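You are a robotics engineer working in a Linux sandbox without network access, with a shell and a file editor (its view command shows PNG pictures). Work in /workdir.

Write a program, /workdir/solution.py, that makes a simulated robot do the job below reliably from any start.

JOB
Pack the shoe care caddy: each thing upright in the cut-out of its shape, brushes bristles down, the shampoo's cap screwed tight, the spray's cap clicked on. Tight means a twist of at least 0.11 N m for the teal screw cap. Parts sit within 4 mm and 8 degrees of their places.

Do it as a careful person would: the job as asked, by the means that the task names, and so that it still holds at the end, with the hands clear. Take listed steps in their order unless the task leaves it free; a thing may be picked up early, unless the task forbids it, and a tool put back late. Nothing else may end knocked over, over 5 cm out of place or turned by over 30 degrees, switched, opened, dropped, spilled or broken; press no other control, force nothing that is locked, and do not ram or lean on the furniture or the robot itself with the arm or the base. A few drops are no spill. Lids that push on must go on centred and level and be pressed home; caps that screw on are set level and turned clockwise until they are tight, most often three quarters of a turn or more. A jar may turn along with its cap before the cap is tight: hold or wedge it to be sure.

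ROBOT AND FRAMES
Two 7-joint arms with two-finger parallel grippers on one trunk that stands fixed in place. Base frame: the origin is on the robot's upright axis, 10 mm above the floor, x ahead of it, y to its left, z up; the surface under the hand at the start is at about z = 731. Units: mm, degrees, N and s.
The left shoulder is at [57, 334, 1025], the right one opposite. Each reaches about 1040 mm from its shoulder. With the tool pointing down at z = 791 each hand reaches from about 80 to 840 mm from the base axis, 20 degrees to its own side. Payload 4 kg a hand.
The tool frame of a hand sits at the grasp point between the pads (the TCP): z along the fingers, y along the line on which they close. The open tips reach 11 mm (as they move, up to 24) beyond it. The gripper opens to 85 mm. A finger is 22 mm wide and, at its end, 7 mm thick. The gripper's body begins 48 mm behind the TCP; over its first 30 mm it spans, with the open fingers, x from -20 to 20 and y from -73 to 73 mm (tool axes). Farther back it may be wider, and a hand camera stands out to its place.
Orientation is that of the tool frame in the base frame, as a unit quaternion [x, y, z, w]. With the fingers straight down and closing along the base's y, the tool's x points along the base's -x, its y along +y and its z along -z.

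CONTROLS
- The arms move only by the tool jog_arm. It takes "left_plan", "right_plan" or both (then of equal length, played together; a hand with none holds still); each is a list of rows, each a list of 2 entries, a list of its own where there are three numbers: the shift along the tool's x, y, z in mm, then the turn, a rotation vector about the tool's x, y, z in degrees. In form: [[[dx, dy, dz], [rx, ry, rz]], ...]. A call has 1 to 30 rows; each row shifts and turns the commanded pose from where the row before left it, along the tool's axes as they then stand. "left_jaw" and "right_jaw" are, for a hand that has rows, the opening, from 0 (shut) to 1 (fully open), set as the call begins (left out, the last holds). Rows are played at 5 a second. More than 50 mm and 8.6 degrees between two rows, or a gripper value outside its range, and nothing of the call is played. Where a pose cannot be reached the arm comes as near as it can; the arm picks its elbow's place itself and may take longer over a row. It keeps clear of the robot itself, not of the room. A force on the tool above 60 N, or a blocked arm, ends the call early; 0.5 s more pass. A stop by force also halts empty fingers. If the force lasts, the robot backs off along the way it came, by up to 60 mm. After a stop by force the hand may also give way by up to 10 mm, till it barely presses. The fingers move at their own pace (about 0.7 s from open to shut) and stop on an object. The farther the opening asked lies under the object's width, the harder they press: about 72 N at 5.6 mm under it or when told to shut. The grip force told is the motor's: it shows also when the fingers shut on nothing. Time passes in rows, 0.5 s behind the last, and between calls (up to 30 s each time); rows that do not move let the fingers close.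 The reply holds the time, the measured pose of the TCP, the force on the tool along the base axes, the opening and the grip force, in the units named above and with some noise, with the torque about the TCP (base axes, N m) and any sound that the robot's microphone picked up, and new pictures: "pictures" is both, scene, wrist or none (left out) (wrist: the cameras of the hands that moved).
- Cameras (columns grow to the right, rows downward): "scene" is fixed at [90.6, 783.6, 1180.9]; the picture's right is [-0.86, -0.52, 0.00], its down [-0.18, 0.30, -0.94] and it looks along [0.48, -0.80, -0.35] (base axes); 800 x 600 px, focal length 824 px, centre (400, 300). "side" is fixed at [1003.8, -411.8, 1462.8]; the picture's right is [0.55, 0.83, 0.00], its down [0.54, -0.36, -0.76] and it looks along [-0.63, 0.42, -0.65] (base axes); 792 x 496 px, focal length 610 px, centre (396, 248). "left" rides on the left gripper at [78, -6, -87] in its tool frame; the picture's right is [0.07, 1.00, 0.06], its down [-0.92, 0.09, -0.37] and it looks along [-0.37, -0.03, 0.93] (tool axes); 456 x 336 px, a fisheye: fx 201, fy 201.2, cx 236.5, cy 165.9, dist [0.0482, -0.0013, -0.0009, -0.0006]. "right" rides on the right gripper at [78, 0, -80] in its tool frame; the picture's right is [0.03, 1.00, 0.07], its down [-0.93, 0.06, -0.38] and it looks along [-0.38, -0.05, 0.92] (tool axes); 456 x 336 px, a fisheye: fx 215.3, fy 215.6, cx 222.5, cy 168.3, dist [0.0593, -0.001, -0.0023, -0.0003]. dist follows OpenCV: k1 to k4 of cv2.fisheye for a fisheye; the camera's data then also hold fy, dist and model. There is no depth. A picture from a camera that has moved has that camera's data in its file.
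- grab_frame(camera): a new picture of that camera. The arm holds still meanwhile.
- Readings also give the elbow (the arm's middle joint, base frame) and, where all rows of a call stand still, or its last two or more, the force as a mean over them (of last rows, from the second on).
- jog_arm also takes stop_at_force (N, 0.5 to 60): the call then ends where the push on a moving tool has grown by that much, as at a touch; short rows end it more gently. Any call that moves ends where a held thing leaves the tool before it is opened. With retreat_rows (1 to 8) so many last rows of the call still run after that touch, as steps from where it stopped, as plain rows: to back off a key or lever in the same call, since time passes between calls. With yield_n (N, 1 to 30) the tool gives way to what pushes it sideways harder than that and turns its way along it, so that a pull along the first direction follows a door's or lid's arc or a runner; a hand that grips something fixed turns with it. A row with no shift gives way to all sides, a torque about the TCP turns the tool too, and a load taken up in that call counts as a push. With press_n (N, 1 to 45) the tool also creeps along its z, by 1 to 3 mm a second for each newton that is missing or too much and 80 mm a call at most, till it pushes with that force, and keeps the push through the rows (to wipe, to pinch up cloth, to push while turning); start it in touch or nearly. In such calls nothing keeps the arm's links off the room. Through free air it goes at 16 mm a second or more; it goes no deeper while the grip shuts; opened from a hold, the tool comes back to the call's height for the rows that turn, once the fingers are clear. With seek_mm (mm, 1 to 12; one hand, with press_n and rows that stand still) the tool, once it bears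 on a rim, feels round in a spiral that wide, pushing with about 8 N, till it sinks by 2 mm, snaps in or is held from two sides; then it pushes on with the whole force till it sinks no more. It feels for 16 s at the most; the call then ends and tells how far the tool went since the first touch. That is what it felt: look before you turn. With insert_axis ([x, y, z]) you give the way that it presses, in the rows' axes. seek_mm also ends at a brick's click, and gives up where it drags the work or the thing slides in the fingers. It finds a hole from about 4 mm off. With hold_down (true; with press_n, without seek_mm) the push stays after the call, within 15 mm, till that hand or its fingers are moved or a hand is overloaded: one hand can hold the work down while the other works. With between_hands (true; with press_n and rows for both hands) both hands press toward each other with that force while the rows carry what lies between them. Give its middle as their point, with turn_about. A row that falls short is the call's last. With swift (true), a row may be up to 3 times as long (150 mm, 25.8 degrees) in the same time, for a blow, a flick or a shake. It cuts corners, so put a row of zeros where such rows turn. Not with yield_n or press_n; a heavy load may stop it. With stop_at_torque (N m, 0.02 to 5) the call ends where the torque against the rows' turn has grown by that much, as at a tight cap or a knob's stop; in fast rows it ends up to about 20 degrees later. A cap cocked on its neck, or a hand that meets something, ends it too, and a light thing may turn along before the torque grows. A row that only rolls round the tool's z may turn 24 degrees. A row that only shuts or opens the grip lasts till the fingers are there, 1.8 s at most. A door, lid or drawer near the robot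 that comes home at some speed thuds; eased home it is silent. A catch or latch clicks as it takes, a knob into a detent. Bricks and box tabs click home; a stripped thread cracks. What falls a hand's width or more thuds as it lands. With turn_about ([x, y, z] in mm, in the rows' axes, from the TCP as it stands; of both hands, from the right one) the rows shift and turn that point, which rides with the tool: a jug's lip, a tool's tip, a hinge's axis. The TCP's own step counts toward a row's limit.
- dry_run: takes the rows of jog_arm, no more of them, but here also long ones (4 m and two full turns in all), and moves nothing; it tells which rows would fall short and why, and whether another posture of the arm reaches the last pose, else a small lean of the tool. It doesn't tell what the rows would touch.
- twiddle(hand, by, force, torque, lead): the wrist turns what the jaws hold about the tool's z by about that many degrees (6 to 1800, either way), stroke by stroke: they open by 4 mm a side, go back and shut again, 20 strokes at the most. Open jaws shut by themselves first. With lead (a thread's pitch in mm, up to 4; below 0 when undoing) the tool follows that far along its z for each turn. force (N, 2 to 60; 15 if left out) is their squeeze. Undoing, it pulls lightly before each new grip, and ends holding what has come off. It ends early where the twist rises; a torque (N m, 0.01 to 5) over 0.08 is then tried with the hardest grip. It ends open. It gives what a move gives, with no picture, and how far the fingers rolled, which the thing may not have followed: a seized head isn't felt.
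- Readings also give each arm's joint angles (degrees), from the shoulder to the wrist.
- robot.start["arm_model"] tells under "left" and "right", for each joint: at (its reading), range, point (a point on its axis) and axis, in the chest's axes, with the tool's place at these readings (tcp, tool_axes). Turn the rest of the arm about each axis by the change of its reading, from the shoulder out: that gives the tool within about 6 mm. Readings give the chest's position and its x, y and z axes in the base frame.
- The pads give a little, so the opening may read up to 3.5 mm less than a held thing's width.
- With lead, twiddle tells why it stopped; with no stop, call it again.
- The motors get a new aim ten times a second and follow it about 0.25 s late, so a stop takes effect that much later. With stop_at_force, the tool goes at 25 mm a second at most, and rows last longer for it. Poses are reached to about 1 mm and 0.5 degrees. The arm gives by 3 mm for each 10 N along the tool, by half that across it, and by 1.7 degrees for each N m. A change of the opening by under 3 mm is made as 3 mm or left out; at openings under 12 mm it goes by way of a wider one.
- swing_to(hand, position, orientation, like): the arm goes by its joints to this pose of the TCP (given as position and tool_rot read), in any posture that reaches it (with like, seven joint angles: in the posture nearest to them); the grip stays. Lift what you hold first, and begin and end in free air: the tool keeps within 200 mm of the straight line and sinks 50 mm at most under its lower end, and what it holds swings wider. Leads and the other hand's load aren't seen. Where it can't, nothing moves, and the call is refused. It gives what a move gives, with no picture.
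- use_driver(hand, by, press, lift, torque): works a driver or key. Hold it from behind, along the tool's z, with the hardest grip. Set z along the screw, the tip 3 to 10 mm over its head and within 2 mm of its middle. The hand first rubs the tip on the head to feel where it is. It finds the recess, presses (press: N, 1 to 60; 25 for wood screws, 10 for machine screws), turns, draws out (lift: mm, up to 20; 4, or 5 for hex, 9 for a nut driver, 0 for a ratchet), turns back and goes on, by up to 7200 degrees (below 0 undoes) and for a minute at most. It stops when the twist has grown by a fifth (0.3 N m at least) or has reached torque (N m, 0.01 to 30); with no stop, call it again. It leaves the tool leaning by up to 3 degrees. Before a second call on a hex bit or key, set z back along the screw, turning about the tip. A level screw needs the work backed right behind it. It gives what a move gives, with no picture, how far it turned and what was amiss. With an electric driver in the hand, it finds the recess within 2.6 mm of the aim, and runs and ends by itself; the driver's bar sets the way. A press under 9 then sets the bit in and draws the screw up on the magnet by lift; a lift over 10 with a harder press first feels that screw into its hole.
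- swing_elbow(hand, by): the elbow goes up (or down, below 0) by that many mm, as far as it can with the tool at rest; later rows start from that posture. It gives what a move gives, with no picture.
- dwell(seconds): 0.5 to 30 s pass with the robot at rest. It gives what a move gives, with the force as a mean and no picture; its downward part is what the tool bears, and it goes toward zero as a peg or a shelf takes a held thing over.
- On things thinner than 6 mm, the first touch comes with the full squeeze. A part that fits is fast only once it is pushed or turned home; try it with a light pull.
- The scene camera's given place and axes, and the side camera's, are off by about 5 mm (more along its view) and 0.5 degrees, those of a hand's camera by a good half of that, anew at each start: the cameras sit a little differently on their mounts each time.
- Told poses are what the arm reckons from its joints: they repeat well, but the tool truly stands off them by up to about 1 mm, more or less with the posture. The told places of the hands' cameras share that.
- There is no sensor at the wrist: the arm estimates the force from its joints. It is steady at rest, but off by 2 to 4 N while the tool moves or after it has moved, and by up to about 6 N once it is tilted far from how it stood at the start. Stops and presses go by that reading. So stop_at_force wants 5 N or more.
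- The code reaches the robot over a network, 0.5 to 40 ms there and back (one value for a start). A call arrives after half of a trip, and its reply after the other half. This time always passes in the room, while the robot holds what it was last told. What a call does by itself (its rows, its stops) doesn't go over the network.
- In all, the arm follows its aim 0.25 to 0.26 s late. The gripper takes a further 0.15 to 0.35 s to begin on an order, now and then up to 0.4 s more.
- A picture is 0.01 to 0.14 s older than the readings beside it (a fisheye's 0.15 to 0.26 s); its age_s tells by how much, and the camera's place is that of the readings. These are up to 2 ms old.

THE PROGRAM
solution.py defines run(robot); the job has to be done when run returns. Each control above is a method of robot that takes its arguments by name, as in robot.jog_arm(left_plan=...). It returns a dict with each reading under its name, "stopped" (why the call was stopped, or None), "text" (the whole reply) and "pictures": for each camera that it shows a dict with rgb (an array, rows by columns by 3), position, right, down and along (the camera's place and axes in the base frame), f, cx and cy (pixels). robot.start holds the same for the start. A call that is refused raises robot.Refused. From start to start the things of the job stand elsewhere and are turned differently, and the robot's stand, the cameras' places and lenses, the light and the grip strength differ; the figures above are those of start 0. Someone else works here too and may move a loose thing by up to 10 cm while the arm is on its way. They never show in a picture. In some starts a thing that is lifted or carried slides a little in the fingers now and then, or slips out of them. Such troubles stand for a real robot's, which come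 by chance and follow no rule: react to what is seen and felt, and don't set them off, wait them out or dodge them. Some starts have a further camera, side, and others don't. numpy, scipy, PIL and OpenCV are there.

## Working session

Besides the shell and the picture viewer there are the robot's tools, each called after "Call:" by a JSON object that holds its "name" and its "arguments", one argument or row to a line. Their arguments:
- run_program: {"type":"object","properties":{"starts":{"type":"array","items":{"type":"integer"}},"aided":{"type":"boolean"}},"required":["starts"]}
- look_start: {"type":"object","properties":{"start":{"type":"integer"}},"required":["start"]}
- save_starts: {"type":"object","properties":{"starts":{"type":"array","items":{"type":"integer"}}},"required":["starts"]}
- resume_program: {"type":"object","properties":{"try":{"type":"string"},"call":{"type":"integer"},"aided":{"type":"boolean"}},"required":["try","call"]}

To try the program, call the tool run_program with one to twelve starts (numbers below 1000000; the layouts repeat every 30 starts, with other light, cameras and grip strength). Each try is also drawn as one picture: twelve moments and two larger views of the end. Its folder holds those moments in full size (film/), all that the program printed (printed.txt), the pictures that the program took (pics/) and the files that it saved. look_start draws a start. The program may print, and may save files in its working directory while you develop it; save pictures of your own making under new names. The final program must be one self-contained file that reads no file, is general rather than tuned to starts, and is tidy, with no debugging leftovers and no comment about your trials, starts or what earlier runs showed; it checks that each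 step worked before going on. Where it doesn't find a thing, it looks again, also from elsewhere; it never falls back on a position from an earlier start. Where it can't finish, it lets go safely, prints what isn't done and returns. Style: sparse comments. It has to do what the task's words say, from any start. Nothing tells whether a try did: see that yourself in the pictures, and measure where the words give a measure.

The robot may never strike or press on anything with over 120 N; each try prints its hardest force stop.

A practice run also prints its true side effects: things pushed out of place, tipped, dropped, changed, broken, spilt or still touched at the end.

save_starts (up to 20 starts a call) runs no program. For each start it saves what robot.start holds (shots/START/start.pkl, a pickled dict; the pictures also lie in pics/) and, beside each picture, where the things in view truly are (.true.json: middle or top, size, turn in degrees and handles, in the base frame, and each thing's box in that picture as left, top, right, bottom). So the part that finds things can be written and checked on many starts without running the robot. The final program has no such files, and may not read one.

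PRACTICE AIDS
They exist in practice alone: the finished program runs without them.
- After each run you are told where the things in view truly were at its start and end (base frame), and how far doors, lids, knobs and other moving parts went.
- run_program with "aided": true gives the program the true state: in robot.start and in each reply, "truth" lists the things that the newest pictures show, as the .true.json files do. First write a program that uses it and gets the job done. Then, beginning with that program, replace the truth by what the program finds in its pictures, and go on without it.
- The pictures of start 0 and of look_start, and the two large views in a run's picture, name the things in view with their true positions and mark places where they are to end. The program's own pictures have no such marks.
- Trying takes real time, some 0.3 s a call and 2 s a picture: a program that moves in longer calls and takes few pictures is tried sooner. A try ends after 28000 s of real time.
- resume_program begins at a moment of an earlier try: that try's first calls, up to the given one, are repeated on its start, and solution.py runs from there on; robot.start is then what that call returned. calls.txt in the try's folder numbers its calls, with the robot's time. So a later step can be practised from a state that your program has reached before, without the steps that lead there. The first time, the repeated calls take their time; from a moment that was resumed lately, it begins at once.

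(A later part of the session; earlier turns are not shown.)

```bash
cd /workdir && cat dev/m1_motion.py
```

```text
"""Packs the shoe care caddy, finding everything with the two hand cameras."""
from dataclasses import dataclass
from functools import cached_property, lru_cache
from itertools import product

import cv2
import numpy as np
from scipy import ndimage
from scipy.optimize import least_squares, linear_sum_assignment
from scipy.spatial import ConvexHull, cKDTree
from scipy.spatial.transform import Rotation

UP = np.array([0.0, 0.0, 1.0])
DOWN = np.diag([-1.0, 1.0, -1.0])
STILL = [[0.0, 0.0, 0.0], [0.0, 0.0, 0.0]]
OPEN = 85.0


class Setback(Exception):
    """A step did not work; the scene has to be looked at again."""


# ---------------------------------------------------------------- geometry

def norm(v):
    return np.linalg.norm(v, axis=-1)


def unit(v):
    v = np.asarray(v, float)
    return v / np.maximum(norm(v), 1e-9)[..., None]


def dot(a, b):
    return (a * b).sum(-1)


def wrap(angle, period=360.0):
    return (angle + period / 2) % period - period / 2


def angle_between(a, b):
    return np.degrees(np.arccos(np.clip(dot(unit(a), unit(b)), -1, 1)))


def turn(vector):
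    return Rotation.from_rotvec(np.array(vector, float), degrees=True).as_matrix()


def turn_of(R):
    return Rotation.from_matrix(R).as_rotvec(degrees=True)


def rz(angle):
    c, s = np.cos(np.radians(angle)), np.sin(np.radians(angle))
    return np.array([[c, -s, 0], [s, c, 0], [0, 0, 1.0]])


def swing(a, b):
    """Rotation vector of the shortest turn from direction a to direction b."""
    return unit(np.cross(a, b)) * angle_between(a, b)


def heading(v):
    return np.degrees(np.arctan2(v[1], v[0]))


def lean_and_yaw(R):
    lean = swing(-UP, R[:, 2])
    return lean, heading(turn(-lean) @ -R[:, 0])


def at_height(xy, z):
    xy = np.asarray(xy, float)[..., :2]
    return np.concatenate([xy, np.broadcast_to(z, xy.shape[:-1])[..., None]], -1)


@dataclass
class Pose:
    p: np.ndarray
    R: np.ndarray

    def __matmul__(self, other):
        return Pose(self.p + self.R @ other.p, self.R @ other.R)

    def __call__(self, points):
        return points @ self.R.T + self.p

    def __add__(self, shift):
        return Pose(self.p + shift, self.R)

    @property
    def inverse(self):
        return Pose(-self.p @ self.R, self.R.T)

    @property
    def tilt(self):
        return angle_between(self.R[:, 2], UP)

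    def turned(self, vector, about):
        R = turn(vector)
        return Pose(about + R @ (self.p - about), R @ self.R)


def line(a, b, spin=None, step=45.0, twist=8.0):
    """Tool poses from a to b, one for each row; spin is the change of yaw on the way."""
    (lean_a, yaw_a), (lean_b, yaw_b) = lean_and_yaw(a.R), lean_and_yaw(b.R)
    spin = wrap(yaw_b - yaw_a) if spin is None else spin
    rows = max(norm(b.p - a.p) / step, (norm(lean_b - lean_a) + abs(spin)) / twist, 1)
    return [Pose(a.p + (b.p - a.p) * k, turn(lean_a + (lean_b - lean_a) * k) @ rz(yaw_a + spin * k) @ DOWN)
            for k in np.linspace(0, 1, int(np.ceil(rows)) + 1)[1:]]


# ---------------------------------------------------------------- robot

def tip_reach(opening):
    """How far the finger tips stand beyond the TCP; their linkage swings forward as they close."""
    return np.sqrt(57.15 ** 2 - (opening / 2 - 4.9) ** 2) - 32.0


def box_points(x, y, z, gap):
    grid = np.stack(np.meshgrid(*[np.linspace(a, b, int(abs(b - a) / gap) + 2) for a, b in (x, y, z)]), -1)
    shell = np.ones(grid.shape[:3], bool)
    shell[1:-1, 1:-1, 1:-1] = False
    return grid[shell]


def finger_boxes(opening):
    half, tip = opening / 2, tip_reach(opening)
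    boxes = [((-11, 11), (half, half + 8), (tip - 12, tip)),
             ((-11, 11), (half, half + 12), (tip - 28, tip - 12)),
             ((-13, 13), (half, half + 18), (tip - 40, tip - 28)),
             ((-19, 19), (half + 1, half + 33), (-55, tip - 40)),
             ((-20, 20), (0, 73), (-100, -52))]
    return [(x, (side * y[0], side * y[1]), z) for x, y, z in boxes for side in (1, -1)]


@lru_cache(maxsize=None)
def hand_points(opening):
    """Points on the gripper, its cameras and the wrist, in the tool frame."""
    boxes = finger_boxes(opening)
    parts = [box_points(*box, 8) for box in boxes[:6]] + [box_points(*box, 14) for box in boxes[6:]]
    parts += [box_points((62, 104), (-20, 20), (-112, -70), 14), box_points((-58, -36), (-18, 18), (-128, -86), 14),
              box_points((40, 88), (-52, 52), (-165, -130), 22)]
    parts += [at_height(ellipse(44, 44, 14), z) for z in range(-100, -330, -28)]
    return np.concatenate(parts)


class Arm:
    def __init__(self, rig, side):
        self.rig, self.side = rig, side
        start = rig.robot.start
        model = {key: np.array(value, float) for key, value in start['arm_model'][side].items()}
        chest = Pose(np.array(start['chest position']), np.array(start['chest axes']).T)
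        self.zero, self.limits = model['at'], model['range']
        self.pivots, self.axes = chest(model['point']), unit(model['axis'] @ chest.R.T)
        self.home = chest @ Pose(model['tcp'], model['tool_axes'].T)
        self.shoulder = self.pivots[1]
        self.upper, self.fore, self.hand = norm(np.diff([*self.pivots[1::2], self.home.p], axis=0))
        self.reach = self.upper + self.fore - 7
        self.aim = self.pose
        self.load = None
        self.grasp = None

    def read(self, name):
        return np.array(self.rig.state[f'{self.side}_{name}'], float)

    @property
    def pose(self):
        return Pose(self.read('position'), Rotation.from_quat(self.read('tool_rot')).as_matrix())

    @property
    def opening(self):
        return float(self.read('gripper_width'))

    def stretch(self, p, R):
        return p - R[..., 2] * self.hand - self.shoulder

    def strain(self, p, R):
        """Cost of holding the tool at these poses with the elbow up; infinite where it can't."""
        span = self.stretch(p, R)
        length, out = norm(span), unit(span)
        along = (self.upper ** 2 - self.fore ** 2 + length ** 2) / (2 * length)
        rise = np.sqrt(np.maximum(self.upper ** 2 - along ** 2, 0))
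        elbow = out * along[..., None] + unit(UP - out * out[..., 2:]) * rise[..., None]
        forearm = span - elbow
        bend = angle_between(forearm, R[..., 2])
        roll = np.abs(np.degrees(np.arctan2(dot(forearm, R[..., 1]), dot(forearm, R[..., 0]))))
        able = (length < self.reach) & (length > 300) & (norm(span[..., :2]) > 170)
        able &= (bend > 22) & (bend < 108) & (roll < 158)
        return np.where(able, np.maximum(length - self.reach + 20, 0) / 20 + np.maximum(roll - 130, 0) / 40, np.inf)

    def within_reach(self, pose):
        """The pose, with the tool leant toward the shoulder as far as the arm's length asks for."""
        for _ in range(6):
            span = self.stretch(pose.p, pose.R)
            excess = norm(span) - self.reach - 2
            if excess < 0.05:
                break
            axis = np.cross(pose.R[:, 2], unit(span))
            pose = pose.turned(unit(axis) * np.degrees(excess / self.hand / max(norm(axis), 0.5)), pose.p)
        return pose

    def follow(self, joints, pose):
        """The joint angles after the smallest change that brings the tool to a near pose."""
        for _ in range(3):
            link, pivots, axes = Pose(np.zeros(3), np.eye(3)), [], []
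            for pivot, axis, R in zip(self.pivots, self.axes, turn(self.axes * (joints - self.zero)[:, None])):
                pivots.append(link(pivot))
                axes.append(link.R @ axis)
                link = link @ Pose(pivot - R @ pivot, R)
            tool = link @ self.home
            J = np.hstack([np.cross(axes, tool.p - pivots) / 300, axes]).T
            miss = np.r_[(pose.p - tool.p) / 300, np.radians(turn_of(pose.R @ tool.R.T))]
            joints = joints + np.degrees(J.T @ np.linalg.solve(J @ J.T + 1e-3 * np.eye(6), miss))
        return joints

    def spin_to(self, goal):
        """The change of yaw, the short or the long way round, that keeps the wrist off its stops."""
        short = wrap(lean_and_yaw(goal.R)[1] - lean_and_yaw(self.aim.R)[1])
        options = []
        for spin in (short, short - np.copysign(360, short)):
            joints, slack = self.read('joint angles'), np.inf
            for pose in line(self.aim, goal, spin, 90, 25):
                joints = self.follow(joints, self.within_reach(pose))
                slack = min(slack, *(self.limits[5:, 1] - np.abs(joints[5:])))
            options.append((slack, spin))
            if slack > 4:
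                break
        slack, spin = max(options)
        return spin, slack

    def raise_elbow(self):
        self.rig.call('swing_elbow', hand=self.side, by=300)
        self.aim = self.pose

    def play(self, poses, jaw=None, rest=0, **options):
        rows, last = [], self.aim
        for pose in map(self.within_reach, poses):
            step = last.inverse @ pose
            parts = 1 + int(norm(turn_of(step.R)) > (25 if options.get('swift') else 8.5))
            rows += [[(step.p / parts).tolist(), (turn_of(step.R) / parts).tolist()]] * parts
            last = pose
        rows += [STILL] * rest
        if jaw is not None:
            options[f'{self.side}_jaw'] = float(np.clip(jaw / OPEN, 0, 1))
        for first in range(0, len(rows), 30):
            reply = self.rig.call('jog_arm', **{f'{self.side}_plan': rows[first:first + 30]}, **options)
            if reply['stopped']:
                break
        # Rows start from the commanded pose, which is not told: it is tracked, and drawn toward the readings.
        miss = last.inverse @ self.pose
        lost = reply['stopped'] or 'press_n' in options or norm(miss.p) > 2.5 or norm(turn_of(miss.R)) > 1.5
        share = 1.0 if lost else 0.35
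        self.aim = last @ Pose(miss.p * share, turn(turn_of(miss.R) * share))
        return reply

    def move(self, goal, step=45.0, **options):
        return self.play(line(self.aim, goal, step=step), **options)

    def set_jaw(self, opening):
        return self.play([], jaw=opening, rest=2)


class Rig:
    def __init__(self, robot):
        self.robot, self.state = robot, robot.start
        self.sounds = []
        self.arms = [Arm(self, side) for side in ('left', 'right')]

    def call(self, control, **arguments):
        reply = getattr(self.robot, control)(**arguments)
        if 'left_position' in reply:
            self.state = reply
        self.sounds += [row for row in reply['text'].splitlines() if row.startswith('heard')]
        return reply

    def other(self, arm):
        return self.arms[arm is self.arms[0]]
```

```bash
cd /workdir && cat dev/m2_shapes.py dev/cam0.py dev/tab.py dev/ba0.py
```

```text
# ---------------------------------------------------------------- shapes

def ellipse(a, b, count=32):
    angles = np.arange(count) * 2 * np.pi / count
    return np.c_[a * np.cos(angles), b * np.sin(angles)]


def circle(radius):
    return ellipse(radius, radius)


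def rectangle(a, b):
    return np.array([[a, b], [-a, b], [-a, -b], [a, -b]], float)


def rounded(a, b, radius):
    arcs = ellipse(radius, radius, 12)[(np.arange(4)[:, None] * 3 + np.arange(4)) % 12]
    return (rectangle(a - radius, b - radius)[:, None] + arcs).reshape(-1, 2)


def along(starts, ends, gap):
    """Evenly spread points on segments: the points, their segment and the length each stands for."""
    lengths = norm(ends - starts)
    counts = np.maximum(np.round(lengths / gap), 1).astype(int)
    index = np.repeat(np.arange(len(counts)), counts)
    share = (np.arange(len(index)) - (np.cumsum(counts) - counts)[index] + 0.5) / counts[index]
    return starts[index] + (ends - starts)[index] * share[:, None], index, (lengths / counts)[index]


@dataclass
class Kind:
    """A thing at the kit's nominal size.

    parts: convex stacks of rings (height, outline, colour of the surface from the ring on).
    symmetry: the turn about its axis that maps it on itself, 0 if it is round.
    grips: (direction in which the jaws close or None for any, height of the grip, cost).
    """
    parts: list
    symmetry: int
    colour: str
    grips: list
    squeeze: float = 7.0
    underside: str = 'any'

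    @property
    def outline(self):
        return max((ring[1] for part in self.parts for ring in part), key=lambda o: np.ptp(o, axis=0).prod())


BOTTLE = ellipse(25.5, 14.7)
HEXAGON = ellipse(14, 14, 6) @ rz(30)[:2, :2]
SQUARE = rectangle(17, 17)
WEDGE = np.array([[23, -12], [13.8, 12], [-13.8, 12], [-23, -12]])
KINDS = {
    'sole brush': Kind([[(18, rounded(59, 16, 8), 'tan'), (33, rounded(59, 16, 8), 'tan'),
                         (36, rounded(56, 13.5, 6), 'tan')],
                        [(0, rounded(55, 12.5, 6), 'black'), (18, rounded(55, 12.5, 6), 'black')]],
                       180, 'tan', [(90, 26, 0)], underside='black'),
    'oval brush': Kind([[(18, ellipse(40.25, 15.7), 'brown'), (33, ellipse(40.25, 15.7), 'brown'),
                         (36, ellipse(37.5, 13.5), 'brown')],
                        [(0, ellipse(37, 12.5), 'bristle'), (18, ellipse(37, 12.5), 'bristle')]],
                       180, 'brown', [(90, 26, 0)], underside='bristle'),
    'wax tin': Kind([[(0, circle(26.9), 'gold'), (28, circle(26.9), 'gold'), (30.4, circle(24.8), 'gold'),
                      (30.5, circle(22), 'green')]],
                    0, 'tin', [(None, 24.5, 0)], underside='gold'),
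    'eraser': Kind([[(0, WEDGE, 'yellow'), (34, WEDGE, 'yellow')]],
                   360, 'yellow', [(90, 25, 0), (0, 25, 4)], squeeze=5.0, underside='yellow'),
    'lace packet': Kind([[(0, SQUARE, 'red'), (56, SQUARE, 'red')]],
                        90, 'red', [(0, 42, 0), (90, 42, 0)], squeeze=3.0, underside='red'),
    'whitener stick': Kind([[(0, HEXAGON, 'white'), (50, HEXAGON, 'white')],
                            [(50, circle(11.4), 'teal'), (74, circle(11.4), 'teal'), (78, circle(10), 'teal')]],
                           60, 'teal', [(a, 42, 0 if a % 60 == 0 else 4) for a in range(0, 180, 30)],
                           underside='white'),
    'shampoo': Kind([[(0, BOTTLE, 'orange'), (21.5, BOTTLE, 'label'), (70, BOTTLE, 'orange'), (73, BOTTLE, 'orange'),
                      (83, BOTTLE * 0.85, 'orange'), (88, BOTTLE * 0.62, 'orange')],
                     [(88, circle(8.7), 'orange'), (100, circle(8.7), 'orange')]],
                    180, 'orange', [(90, 62, 0), (0, 62, 3)], underside='orange'),
    'screw cap': Kind([[(0, circle(12.8), 'teal'), (18, circle(12.8), 'teal')]],
                      0, 'teal', [(None, 11.5, 0)], underside='teal'),
    'spray can': Kind([[(0, circle(20), 'blue'), (87, circle(20), 'steel'), (92, circle(17), 'steel')],
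                       [(92, circle(17), 'steel'), (99, circle(17), 'steel'), (106, circle(7), 'steel')],
                       [(106, circle(6), 'white'), (115, circle(6), 'white')]],
                      0, 'blue', [(None, 75, 0)]),
    'spray cap': Kind([[(0, circle(20.4), 'white'), (28.5, circle(20.4), 'white'), (30, circle(19), 'white')]],
                      0, 'white', [(None, 18, 0)], squeeze=5.0, underside='white'),
}
CAPPED = {'screw cap': ('shampoo', 88.0), 'spray cap': ('spray can', 91.0)}
CADDY_RIM, CADDY_FOAM = rectangle(140, 95), rectangle(132.5, 87.5)
RIM_TOP, FOAM_TOP, CUT_FLOOR, CUT_PLAY, BOARD_THICKNESS = 28.0, 26.0, 12.2, 0.8, 12.0


class Shape:
    def __init__(self, parts, scale=1.0, underside='any'):
        self.faces, self.colours, self.first, edges = [], [], [], []
        for part in parts:
            rings = [at_height(outline, z) * scale for z, outline, _ in part]
            count, base = len(rings[0]), len(self.faces)
            self.first.append(base)
            self.faces += [rings[0][::-1], rings[-1]]
            self.colours += [underside, part[-1][2]]
            for level, ring in enumerate(rings):
                band = base + 2 + level * count
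                for i in range(count):
                    j, top = (i + 1) % count, level == len(rings) - 1
                    edges.append((ring[i], ring[j], band - count + i if level else base, base + 1 if top else band + i))
                    if not top:
                        self.faces.append(np.array([ring[i], ring[j], rings[level + 1][j], rings[level + 1][i]]))
                        self.colours.append(part[level][2])
                        edges.append((ring[j], rings[level + 1][j], band + i, band + j))
        self.colours = np.array(self.colours)
        self.middles = np.array([face.mean(0) for face in self.faces])
        areas = np.array([np.cross(face, np.roll(face, -1, 0)).sum(0) / 2 for face in self.faces])
        self.normals = unit(areas)
        self.offsets = dot(self.normals, self.middles)
        starts, ends, *sides = map(np.array, zip(*edges))
        self.corners = np.unique(starts, axis=0)
        self.height = self.corners[:, 2].max()
        self.centre = UP * self.height / 2
        self.radius = norm(self.corners - self.centre).max()
        self.edge_points, index, self.edge_lengths = along(starts, ends, 3.0)
        self.edge_ways, self.edge_faces = unit(ends - starts)[index], np.array(sides).T[index]
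        self.skin, self.skin_faces = self.scatter(norm(areas), 500)

    def scatter(self, areas, count):
        random = np.random.default_rng(0)
        faces = np.searchsorted(np.cumsum(areas) / areas.sum(), (np.arange(count) + 0.5) / count)
        points = []
        for face in faces:
            ring, (share, depth) = self.faces[face], random.random(2)
            i = random.integers(len(ring))
            rim = ring[i] * share + ring[i - 1] * (1 - share)
            points.append(self.middles[face] + (rim - self.middles[face]) * np.sqrt(depth))
        return np.array(points), faces

    def first_hit(self, eye, points):
        """The share of the way from the eye to each point at which the ray enters the shape."""
        rate = (points - eye) @ self.normals.T
        share = (self.offsets - self.normals @ eye - 0.3) / np.where(rate == 0, 1e-9, rate)
        enter = np.maximum.reduceat(np.where(rate < 0, share, 0), self.first, axis=1)
        leave = np.minimum.reduceat(np.where(rate >= 0, share, np.inf), self.first, axis=1)
        return np.where(enter < leave, enter, np.inf).min(1)

    def contour(self, eye):
        """Visible edges: points, outward normals across the view, colours on both sides, weights."""
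        front = (self.normals @ eye > self.offsets)[self.edge_faces]
        faces = np.where(front[:, :1], self.edge_faces, self.edge_faces[:, ::-1])
        rim = front[:, 0] != front[:, 1]
        crease = dot(*self.normals[faces.T]) < 0.55
        keep = rim | front[:, 0] & (crease | np.not_equal(*self.colours[faces.T]))
        points, faces, rim = self.edge_points[keep], faces[keep], rim[keep]
        across = np.cross(self.edge_ways[keep], unit(points - eye))
        weights = norm(across) * self.edge_lengths[keep]
        across = unit(across) * np.sign(dot(across, points - self.middles[faces[:, 0]]))[:, None]
        inner = self.colours[faces[:, 0]]
        outer = np.where(rim, 'ground', self.colours[faces[:, 1]])
        seen = np.ones(len(points), bool)
        if len(self.first) > 1:
            seen = self.first_hit(eye, points) > 1
            outer[rim & np.isfinite(self.first_hit(eye, points + 2 * across))] = 'any'
        return points[seen], across[seen], inner[seen], outer[seen], weights[seen]

    def surface(self, eye):
        """Visible surface points, their colours and weights."""
        facing = dot(self.normals[self.skin_faces], unit(eye - self.skin))
        seen = facing > 0.15
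        if len(self.first) > 1:
            seen[seen] = self.first_hit(eye, self.skin[seen]) > 1
        return self.skin[seen], self.colours[self.skin_faces[seen]], facing[seen]


@lru_cache(maxsize=None)
def finger_shape(opening):
    parts = []
    for x, y, z in finger_boxes(opening):
        outline = rectangle(x[1] + 2, abs(y[1] - y[0]) / 2 + 1.5) + [0, np.mean(y)]
        parts.append([(z[0] - 2, outline, 'any'), (z[1] + 2, outline, 'any')])
    return Shape(parts)
import numpy as np, cv2, pickle
from scipy.spatial.transform import Rotation as Rot
from scipy.ndimage import map_coordinates
def rz(a): return Rot.from_euler('z',a,degrees=True).as_matrix()
def project(pic,X,fix=np.zeros(6)):
    A=np.array([pic['right'],pic['down'],pic['along']])
    c=(X-pic['position'])@A.T
    c=(c-fix[:3])@Rot.from_rotvec(fix[3:],degrees=True).as_matrix()
    if pic.get('model')=='fisheye':
        r=np.hypot(c[...,0],c[...,1])+1e-9; t=np.arctan2(r,c[...,2]); k=pic['dist']; t2=t*t
        g=t*(1+t2*(k[0]+t2*(k[1]+t2*(k[2]+t2*k[3]))))/r
    else: g=1/c[...,2]
    return np.stack([pic['cx']+pic['f']*g*c[...,0],pic['cy']+pic.get('fy',pic['f'])*g*c[...,1]],-1)
import json,glob,pickle,sys,os
import numpy as np
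def truth(s):
    T={}
    for f in glob.glob(f'/workdir/shots/{s}/pics/*.true.json'):
        for t in json.load(open(f))['things']: T[t['name']]=t
    return T
if __name__=='__main__':
    S=sorted(int(x) for x in os.listdir('/workdir/shots'))
    names=[]
    for s in S:
        for n in truth(s):
            if n not in names: names.append(n)
    for n in names:
        print(n)
        for s in S:
            t=truth(s).get(n)
            if t and 'size' in t: print('  ',s,t['centre'],t['size'],t['yaw'],t['tilt'],t['foot_top_z'])
import sys; sys.path.insert(0,'dev')
from cam0 import *
from scipy.optimize import least_squares
from scipy.ndimage import gaussian_filter1d
np.set_printoptions(suppress=True,precision=2,linewidth=200)
S=pickle.load(open('runs/005_start20/shots.pkl','rb'))
s=842/780
V=[x for x in S if x['tag']=='caddy']
t=V[0]['truth']['shoe care caddy']
def ell(a,b,n=48):
    th=np.arange(n)*2*np.pi/n; return np.c_[a*np.cos(th),b*np.sin(th)]
def poly(P,k=8):
    P=np.array(P,float);Q=np.roll(P,-1,0);return np.concatenate([p+(q-p)*np.linspace(.15,.85,k)[:,None] for p,q in zip(P,Q)]),np.concatenate([np.tile(q-p,(k,1)) for p,q in zip(P,Q)])
def shapes(p):
    out=[]
    for i,(cx,cy,a,b,c) in enumerate(p.reshape(-1,5)):
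        if i in(0,1,4,7): P=ell(a,b);T=np.roll(P,-1,0)-np.roll(P,1,0)
        elif i==2: P,T=poly([[a,-b/2],[a,b/2],[0,b],[-a,b/2],[-a,-b/2],[0,-b]],4)
        elif i in(3,6): P,T=poly([[a,-b],[a,b],[-a,b],[-a,-b]])
        elif i==5: P,T=poly([[a,-b],[c,b],[-c,b],[-a,-b]])
        else: P,T=poly([[a,-b],[a,b],[-a,b],[-a,-b]],20)
        z=c if i>7 else 0
        out.append((np.c_[P+[cx,cy],np.full(len(P),z)],np.c_[T/np.linalg.norm(T,axis=1)[:,None],np.zeros(len(P))],np.full(len(P),i)))
    return [np.concatenate(x) for x in zip(*out)]
sh0=np.array([[-91.3,53.3,26,15,0],[-17,53.3,20.3,20.3,0],[42.8,53.3,12.6,14.5,0],[100.7,53.3,17.3,17.3,0],[-77,1.5,40.7,16,0],[14.7,-2.5,23.4,12.4,14.5],[-59,-52.3,59.3,16.3,0],[92.7,-36,27.2,27.2,0],[0,0,140,95,3]],float).ravel()
x0=np.r_[t['centre'][:2],t['foot_top_z'][1]-3,t['yaw'],np.zeros(12),sh0,np.zeros(3*len(V)),0,0]
def uv(x,i,d=0):
    P,T,I=shapes(x[16:61]);v=V[i]
    W=(P+d*T)*s@rz(x[3]).T+x[:3]+x[61+3*i:64+3*i]
    return project(v['pic'],W,x[4:10] if v['cam']=='left' else x[10:16])+x[-2:],W,I
x=x0.copy()
for rng in (9,7,5,3,2,2,2):
    M=[]
    for i,v in enumerate(V):
        u,W,I=uv(x,i);u2,W2,_=uv(x,i,.1);tg=u2-u;tg/=np.linalg.norm(tg,axis=1)[:,None];n=np.c_[-tg[:,1],tg[:,0]]
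        k=np.arange(-rng-1,rng+1.01,.1);Q=u[:,None]+k[None,:,None]*n[:,None]
        im=cv2.GaussianBlur(v['pic']['rgb'].astype(np.float32),(0,0),.6)
        g=im.mean(2) if len(sys.argv)<2 else 128*((im/128)**2.2).mean(2)
        pr=map_coordinates(g,[Q[...,1],Q[...,0]],order=3);pr2=map_coordinates(im[...,2]-im[...,0],[Q[...,1],Q[...,0]],order=3)
        pr[I==8]=pr2[I==8]
        d=gaussian_filter1d(pr,4,axis=1,order=1)*10;j=d.argmax(1)
        out=np.cross(W2-W,[0,0,1]);far=((W-v['pic']['position'])*out).sum(1)>0
        ok=(d.max(1)>3)&(j>3)&(j<len(k)-4)&((I<8)|far)&(u[:,1]<225)&(u[:,1]>5)
        M.append((u+k[j][:,None]*n,n,ok))
    def res(x):
        r=[(((uv(x,i)[0]-m)*n).sum(1))[ok]/.3 for i,(m,n,ok) in enumerate(M)]
        return np.r_[np.concatenate(r),(x[4:16])/np.tile([3,3,3,.3,.3,.3],2),(x[16:61]-sh0)/5,(x[56:60]-sh0[40:44])*100,x[61:-2]/.1,x[-2:]/.01]
    o=least_squares(res,x,loss='soft_l1');x=o.x
    print(rng,len(o.fun),np.median(abs(o.fun))*.3)
print(t);print(x[:4]);print(x[4:16].reshape(2,6));print(x[16:61].reshape(-1,5));print(x[61:-2].reshape(-1,3),x[-2:])
pickle.dump(x,open('dev/ba0.pkl','wb'))
```

```bash
cd /workdir && cat solution.py; ls viz; ls runs/005_start20/pics | head -80
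```

```text
import numpy as np
from scipy.spatial.transform import Rotation as Rot

DOWN = np.diag([-1.0, 1.0, -1.0])
UP = np.array([0.0, 0.0, 1.0])
STILL = [[0.0, 0.0, 0.0], [0.0, 0.0, 0.0]]
OPEN = 85.0


def turn(vec):
    return Rot.from_rotvec(np.array(vec, float), degrees=True).as_matrix()


def turn_of(R):
    return Rot.from_matrix(R).as_rotvec(degrees=True)


def rz(angle):
    c, s = np.cos(np.radians(angle)), np.sin(np.radians(angle))
    return np.array([[c, -s, 0], [s, c, 0], [0, 0, 1.0]])


def unit(v):
    v = np.asarray(v, float)
    return v / np.maximum(np.linalg.norm(v, axis=-1, keepdims=True), 1e-9)


def wrap(angle, period=360.0):
    return (angle + period / 2) % period - period / 2


def swing(a, b):
    """Rotation vector of the shortest turn that takes direction a to b."""
    axis = np.cross(a, b)
    return unit(axis) * np.degrees(np.arctan2(np.linalg.norm(axis), np.dot(a, b)))


def lean_and_yaw(R):
    lean = swing(-UP, R[:, 2])
    level = turn(-lean) @ R @ DOWN
    return lean, np.degrees(np.arctan2(level[1, 0], level[0, 0]))


class Arm:
    def __init__(self, rig, side):
        self.rig, self.side = rig, side
        start = rig.robot.start
        model = {k: np.array(v, float) for k, v in start['arm_model'][side].items()}
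        chest, axes = np.array(start['chest position']), np.array(start['chest axes'])
        self.zero, self.limits = model['at'], model['range']
        self.pivots, self.axes = chest + model['point'] @ axes, unit(model['axis'] @ axes)
        self.tcp0, self.tool0 = chest + model['tcp'] @ axes, (model['tool_axes'] @ axes).T

    def read(self, name):
        return np.array(self.rig.state[f'{self.side}_{name}'], float)

    @property
    def p(self):
        return self.read('position')

    @property
    def R(self):
        return Rot.from_quat(self.read('tool_rot')).as_matrix()

    def forward(self, q):
        R, t = np.eye(3), np.zeros(3)
        pivots, axes = [], []
        for pivot, axis, step in zip(self.pivots, self.axes, turn(self.axes * (q - self.zero)[:, None])):
            pivots.append(R @ pivot + t)
            axes.append(R @ axis)
            t = t + R @ (pivot - step @ pivot)
            R = R @ step
        return R @ self.tcp0 + t, R @ self.tool0, np.array(pivots), np.array(axes)

    def solve(self, q, p, R, rounds=3):
        q = q.copy()
        for _ in range(rounds):
            at, rot, pivots, axes = self.forward(q)
            J = np.vstack([np.cross(axes, at - pivots).T / 300, axes.T])
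            miss = np.r_[(p - at) / 300, np.radians(turn_of(R @ rot.T))]
            q += np.degrees(J.T @ np.linalg.solve(J @ J.T + 1e-3 * np.eye(6), miss))
        return q

    def line(self, p0, R0, p1, R1, spin, step=45):
        (lean0, yaw0), (lean1, _) = lean_and_yaw(R0), lean_and_yaw(R1)
        angle = np.linalg.norm(lean1 - lean0) + abs(spin)
        n = max(1, int(np.ceil(max(np.linalg.norm(p1 - p0) / step, angle / 8.3))))
        return [(p0 + (p1 - p0) * k, turn(lean0 + (lean1 - lean0) * k) @ rz(yaw0 + spin * k) @ DOWN) for k in np.arange(1, n + 1) / n]

    def go(self, p, R, step=45, hold=0, jaw=None, **options):
        p = np.array(p, float)
        p0, R0 = self.p, self.R
        spin = wrap(lean_and_yaw(R)[1] - lean_and_yaw(R0)[1])
        q = self.read('joint angles')
        for pose in self.line(p0, R0, p, R, spin):
            q = self.solve(q, *pose)
            q[6] += 0
        if abs(q[6]) > 178:
            spin -= 360 * np.sign(q[6]) * np.sign(self.axes[6][2])
        rows = []
        for a, B in self.line(p0, R0, p, R, spin, step):
            rows.append([(R0.T @ (a - p0)).tolist(), turn_of(R0.T @ B).tolist()])
            p0, R0 = a, B
        rep = self.jog(rows + [STILL] * hold, jaw, **options)
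        0 and print(self.side, 'go', p.round(1), 'err', (self.p - p).round(2), turn_of(self.R @ R.T).round(2), 'q', rep[self.side + '_joint angles'], 'pred', q.round(), rep['stopped'], 't', rep['time_s'], len(rows))
        return rep

    def jog(self, rows, jaw=None, **options):
        if jaw is not None:
            options[self.side + '_jaw'] = float(np.clip(jaw / OPEN, 0, 1))
        for i in range(0, len(rows), 30):
            reply = self.rig.call('jog_arm', **{self.side + '_plan': rows[i:i + 30]}, **options)
            if reply['stopped']:
                break
        return reply

    def show(self, tag):
        s = self.rig.state; h = self.side
        extra = [l for l in s['text'].split('\n') if not l.startswith(('left_', 'right_', 'chest', 'time_s', 'left joints', 'right joints'))]
        print(tag, s[h + '_position'], 'yaw %.1f' % lean_and_yaw(self.R)[1], 'F', s[h + '_contact_force'], 'T', s[h + '_torque'], 'w', s[h + '_gripper_width'], s[h + '_grasp_force'], 't', s['time_s'], extra)


class Rig:
    def __init__(self, robot):
        self.robot, self.state = robot, robot.start
        self.arms = {side: Arm(self, side) for side in ('left', 'right')}
        self.T = {t['name']: t for t in robot.start.get('truth', [])}
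        self.shots = []
        self.mount = {}
        for h, a in self.arms.items():
            if h in robot.start['pictures']:
                c = robot.start['pictures'][h]
                self.mount[h] = (a.R.T @ (c['position'] - a.p), a.R.T @ c['along'])

    def call(self, name, **args):
        reply = getattr(self.robot, name)(**args)
        if 'left_position' in reply:
            self.state = reply
        self.T.update({t['name']: t for t in reply.get('truth') or []})
        return reply

    def shot(self, cam, tag):
        pic = self.call('grab_frame', camera=cam)['pictures'][cam]
        self.shots.append(dict(cam=cam, tag=tag, pic=pic, state={k: v for k, v in self.state.items() if k not in ('pictures', 'truth', 'text')}, truth=dict(self.T)))

    def dump(self):
        import pickle
        pickle.dump(self.shots, open('shots.pkl', 'wb'))
def tip(w):
    return np.sqrt(57.15**2 - (37.6 - (85 - w) / 2)**2) - 32

def run(robot):
    g = Rig(robot); L, Rr = g.arms['left'], g.arms['right']
    T = g.T; s = T['care kit work board']['size'][0] / 780
    cad = T['shoe care caddy']; z0 = cad['foot_top_z'][0]; cy = cad['yaw']
    def slot(x, y): return np.r_[cad['centre'][:2], 0] + rz(cy) @ [x * s, y * s, 0]
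    def ok(a, y): return y if abs(wrap(y)) > 90 else y + 180
    def tt(n):
        g.shot('scene', n); print('TRUE', n, *[T[n][k] for k in ('centre','yaw','tilt','foot_top_z')], 'caddy', *[T['shoe care caddy'][k] for k in ('centre','yaw')], 'bottle', T['shoe shampoo bottle']['yaw'])
    def pick(a, n, yaw, w, depth, sq=8.0):
        t = T[n]; R = rz(yaw) @ DOWN
        p = np.r_[t['centre'][:2], t['foot_top_z'][1] - depth + tip(w)]
        a.go(np.r_[p[:2], z0 + 220], R, jaw=w + 20)
        a.go(p, R); a.show('at')
        a.jog([STILL] * 4, jaw=w - sq); a.show('grip')
        a.go(np.r_[p[:2], z0 + 260], R, hold=2); a.show('lifted'); g.shot(a.side, 'held')
        return p[2] - t['foot_top_z'][0]
    def put(a, n, xy, yaw, h, w):
        R = rz(yaw) @ DOWN
        a.go(xy + [0, 0, z0 + 260], R)
        a.go(xy + [0, 0, z0 + 26 * s + h + 6], R, hold=3); a.show('above'); g.shot(a.side, 'above')
        a.go(xy + [0, 0, z0 + h - 2], R, step=3, stop_at_force=6); a.show('down')
        if a.p[2] - h - z0 > 20:
            a.jog([STILL] * 3, press_n=10, seek_mm=4); a.show('seek')
        a.jog([STILL] * 3); a.show('rest'); print('foot', a.p[2] - h - z0)
        g.shot(a.side, 'in')
        a.jog([STILL] * 3, jaw=w + 12); a.show('open')
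        a.go(xy + [0, 0, z0 + 200], R); tt(n)
    Rr.go([400, -450, 1100], rz(-90) @ DOWN)

    n = 'shoe shampoo bottle'; h = pick(L, n, ok(L, T[n]['yaw']), 29.5 * s, 48); put(L, n, slot(-92, 52), cy, h, 29.5 * s)
    b = T[n]; xy = np.r_[b['centre'][:2], 0]; top = b['foot_top_z'][1]
    n = 'teal screw cap'; h = pick(L, n, 180, 26 * s, 14)
    a = L; R = rz(-60) @ DOWN
    a.go(xy + [0, 0, z0 + 260], R)
    a.go(xy + [0, 0, top + h + 5], R, hold=3); a.show('above'); g.shot(a.side, 'above')
    a.go(xy + [0, 0, top + h - 18], R, step=2, stop_at_force=5); a.show('down'); print('cap foot under top', top + h - a.p[2])
    tt(n)
    g.call('twiddle', hand='left', by=1800, force=20, torque=0.2, lead=3); a.show('twiddle'); tt(n)
    g.call('twiddle', hand='left', by=200, force=20, torque=0.3, lead=3); a.show('twiddle'); tt(n)
    a.go(a.p, rz(-90) @ DOWN)
    a.jog([STILL] * 3, jaw=15); a.show('regrip')
    for i in range(14):
        r = a.jog([[[0, 0, 0], [0, 0, 1]]] * 3 + [STILL] * 2); a.show('turn')
        if i % 2: tt(n)
    a.jog([STILL] * 3, jaw=45)
    a.go(xy + [0, 0, z0 + 260], a.R); tt(n)
    L.go([400, 450, 1100], rz(180) @ DOWN)
    a = Rr
    n = 'red lace packet'; t = T[n]; R = rz(ok(a, t['yaw'])) @ DOWN; w = 33.94 * s
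    p = np.r_[t['centre'][:2], t['foot_top_z'][1] - 30 + tip(w)]
    a.go(np.r_[p[:2], z0 + 220], R, jaw=w + 20)
    a.go(p, R); a.show('at')
    for u in (1, 2, 3, 4, 5, 6, 7, 8, 10):
        r = a.jog([STILL] * 3, jaw=w - u); a.show('grip %.1f-%d' % (w, u))
        a.jog([STILL] * 2, jaw=w + 8)
        if 'crack' in r['text']: break
    print(' ' * 3000)
a.png
b.png
elev.png
right_a.png
scene_a.png
scene_b.png
000_left.json
000_left.png
000_right.json
000_right.png
000_scene.json
000_scene.png
000_side.json
000_side.png
026_left.json
026_left.png
030_left.json
030_left.png
034_left.json
034_left.png
037_left.json
037_left.png
044_left.json
044_left.png
052_left.json
052_left.png
057_left.json
057_left.png
062_left.json
062_left.png
070_left.json
070_left.png
078_left.json
078_left.png
087_left.json
087_left.png
092_left.json
092_left.png
100_left.json
100_left.png
109_left.json
109_left.png
114_left.json
114_left.png
119_left.json
119_left.png
124_left.json
124_left.png
130_left.json
130_left.png
139_left.json
139_left.png
144_left.json
144_left.png
149_left.json
149_left.png
155_left.json
155_left.png
164_left.json
164_left.png
169_left.json
169_left.png
176_right.json
176_right.png
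177_scene.json
177_scene.png
179_right.json
179_right.png
180_scene.json
180_scene.png
182_right.json
182_right.png
183_scene.json
183_scene.png
185_right.json
185_right.png
186_scene.json
186_scene.png
192_right.json
192_right.png
196_right.json
196_right.png
201_right.json
201_right.png
205_right.json
205_right.png
```

View /workdir/start0/pics/000_right.png

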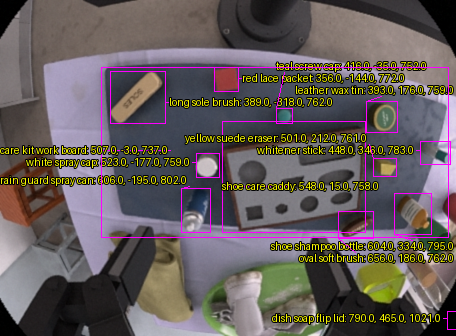

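View /workdir/start0/pics/000_scene.png

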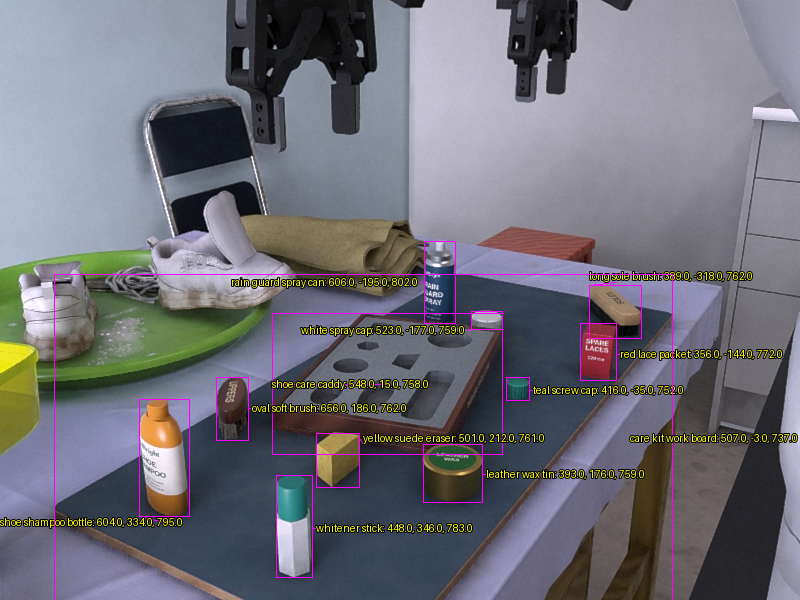

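```bash
cd /workdir && python -c "
import pickle,numpy as np,cv2
S=pickle.load(open('runs/005_start20/shots.pkl','rb'))
print([(i,x['cam'],x['tag']) for i,x in enumerate(S)])
print({k:(v if k!='rgb' else v.shape) for k,v in S[0]['pic'].items()})
ims=[x['pic']['rgb'] for x in S if x['cam']!='scene']
sel=ims[:40:3][:12]
M=np.vstack([np.hstack(sel[i*4:i*4+4]) for i in range(len(sel)//4)])
cv2.imwrite('viz/a.png',M[...,::-1])
"; cat runs/005_start20/pics/026_left.json
```

```text
[(0, 'left', 'caddy'), (1, 'left', 'caddy'), (2, 'left', 'caddy'), (3, 'left', 'caddy'), (4, 'left', 'shoe shampoo bottle'), (5, 'left', 'shoe shampoo bottle'), (6, 'left', 'shoe shampoo bottle'), (7, 'left', 'shoe shampoo bottle'), (8, 'left', 'whitener stick'), (9, 'left', 'whitener stick'), (10, 'left', 'whitener stick'), (11, 'left', 'whitener stick'), (12, 'left', 'oval soft brush'), (13, 'left', 'oval soft brush'), (14, 'left', 'oval soft brush'), (15, 'left', 'oval soft brush'), (16, 'left', 'leather wax tin'), (17, 'left', 'leather wax tin'), (18, 'left', 'leather wax tin'), (19, 'left', 'leather wax tin'), (20, 'left', 'teal screw cap'), (21, 'left', 'teal screw cap'), (22, 'left', 'teal screw cap'), (23, 'left', 'teal screw cap'), (24, 'right', 'caddy'), (25, 'scene', 'hand'), (26, 'right', 'caddy'), (27, 'scene', 'hand'), (28, 'right', 'caddy'), (29, 'scene', 'hand'), (30, 'right', 'caddy'), (31, 'scene', 'hand'), (32, 'right', 'rain guard spray can'), (33, 'right', 'rain guard spray can'), (34, 'right', 'rain guard spray can'), (35, 'right', 'rain guard spray can'), (36, 'right', 'red lace packet'), (37, 'right', 'red lace packet'), (38, 'right', 'red lace packet'), (39, 'right', 'red lace packet'), (40, 'right', 'long sole brush'), (41, 'right', 'long sole brush'), (42, 'right', 'long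 sole brush'), (43, 'right', 'long sole brush'), (44, 'right', 'yellow suede eraser'), (45, 'right', 'yellow suede eraser'), (46, 'right', 'yellow suede eraser'), (47, 'right', 'yellow suede eraser'), (48, 'right', 'white spray cap'), (49, 'right', 'white spray cap'), (50, 'right', 'white spray cap'), (51, 'right', 'white spray cap')]
{'position': array([ 404.1,  165.5, 1190.3]), 'right': array([ 0.9973,  0.0622, -0.0394]), 'down': array([ 0.0727, -0.9197,  0.3859]), 'along': array([-0.0122, -0.3877, -0.9218]), 'f': 208.6, 'cx': 235.2, 'cy': 175.1, 'fy': 208.9, 'dist': array([ 0.0497, -0.0166,  0.0023, -0.0011]), 'model': 'fisheye', 'age_s': 0.191, 'rgb': (336, 456, 3)}
{"position": [404.1, 165.5, 1190.3], "right": [0.9973, 0.0622, -0.0394], "down": [0.0727, -0.9197, 0.3859], "along": [-0.0122, -0.3877, -0.9218], "f": 208.6, "cx": 235.2, "cy": 175.1, "fy": 208.9, "dist": [0.0497, -0.0166, 0.0023, -0.0011], "model": "fisheye", "age_s": 0.191}
```

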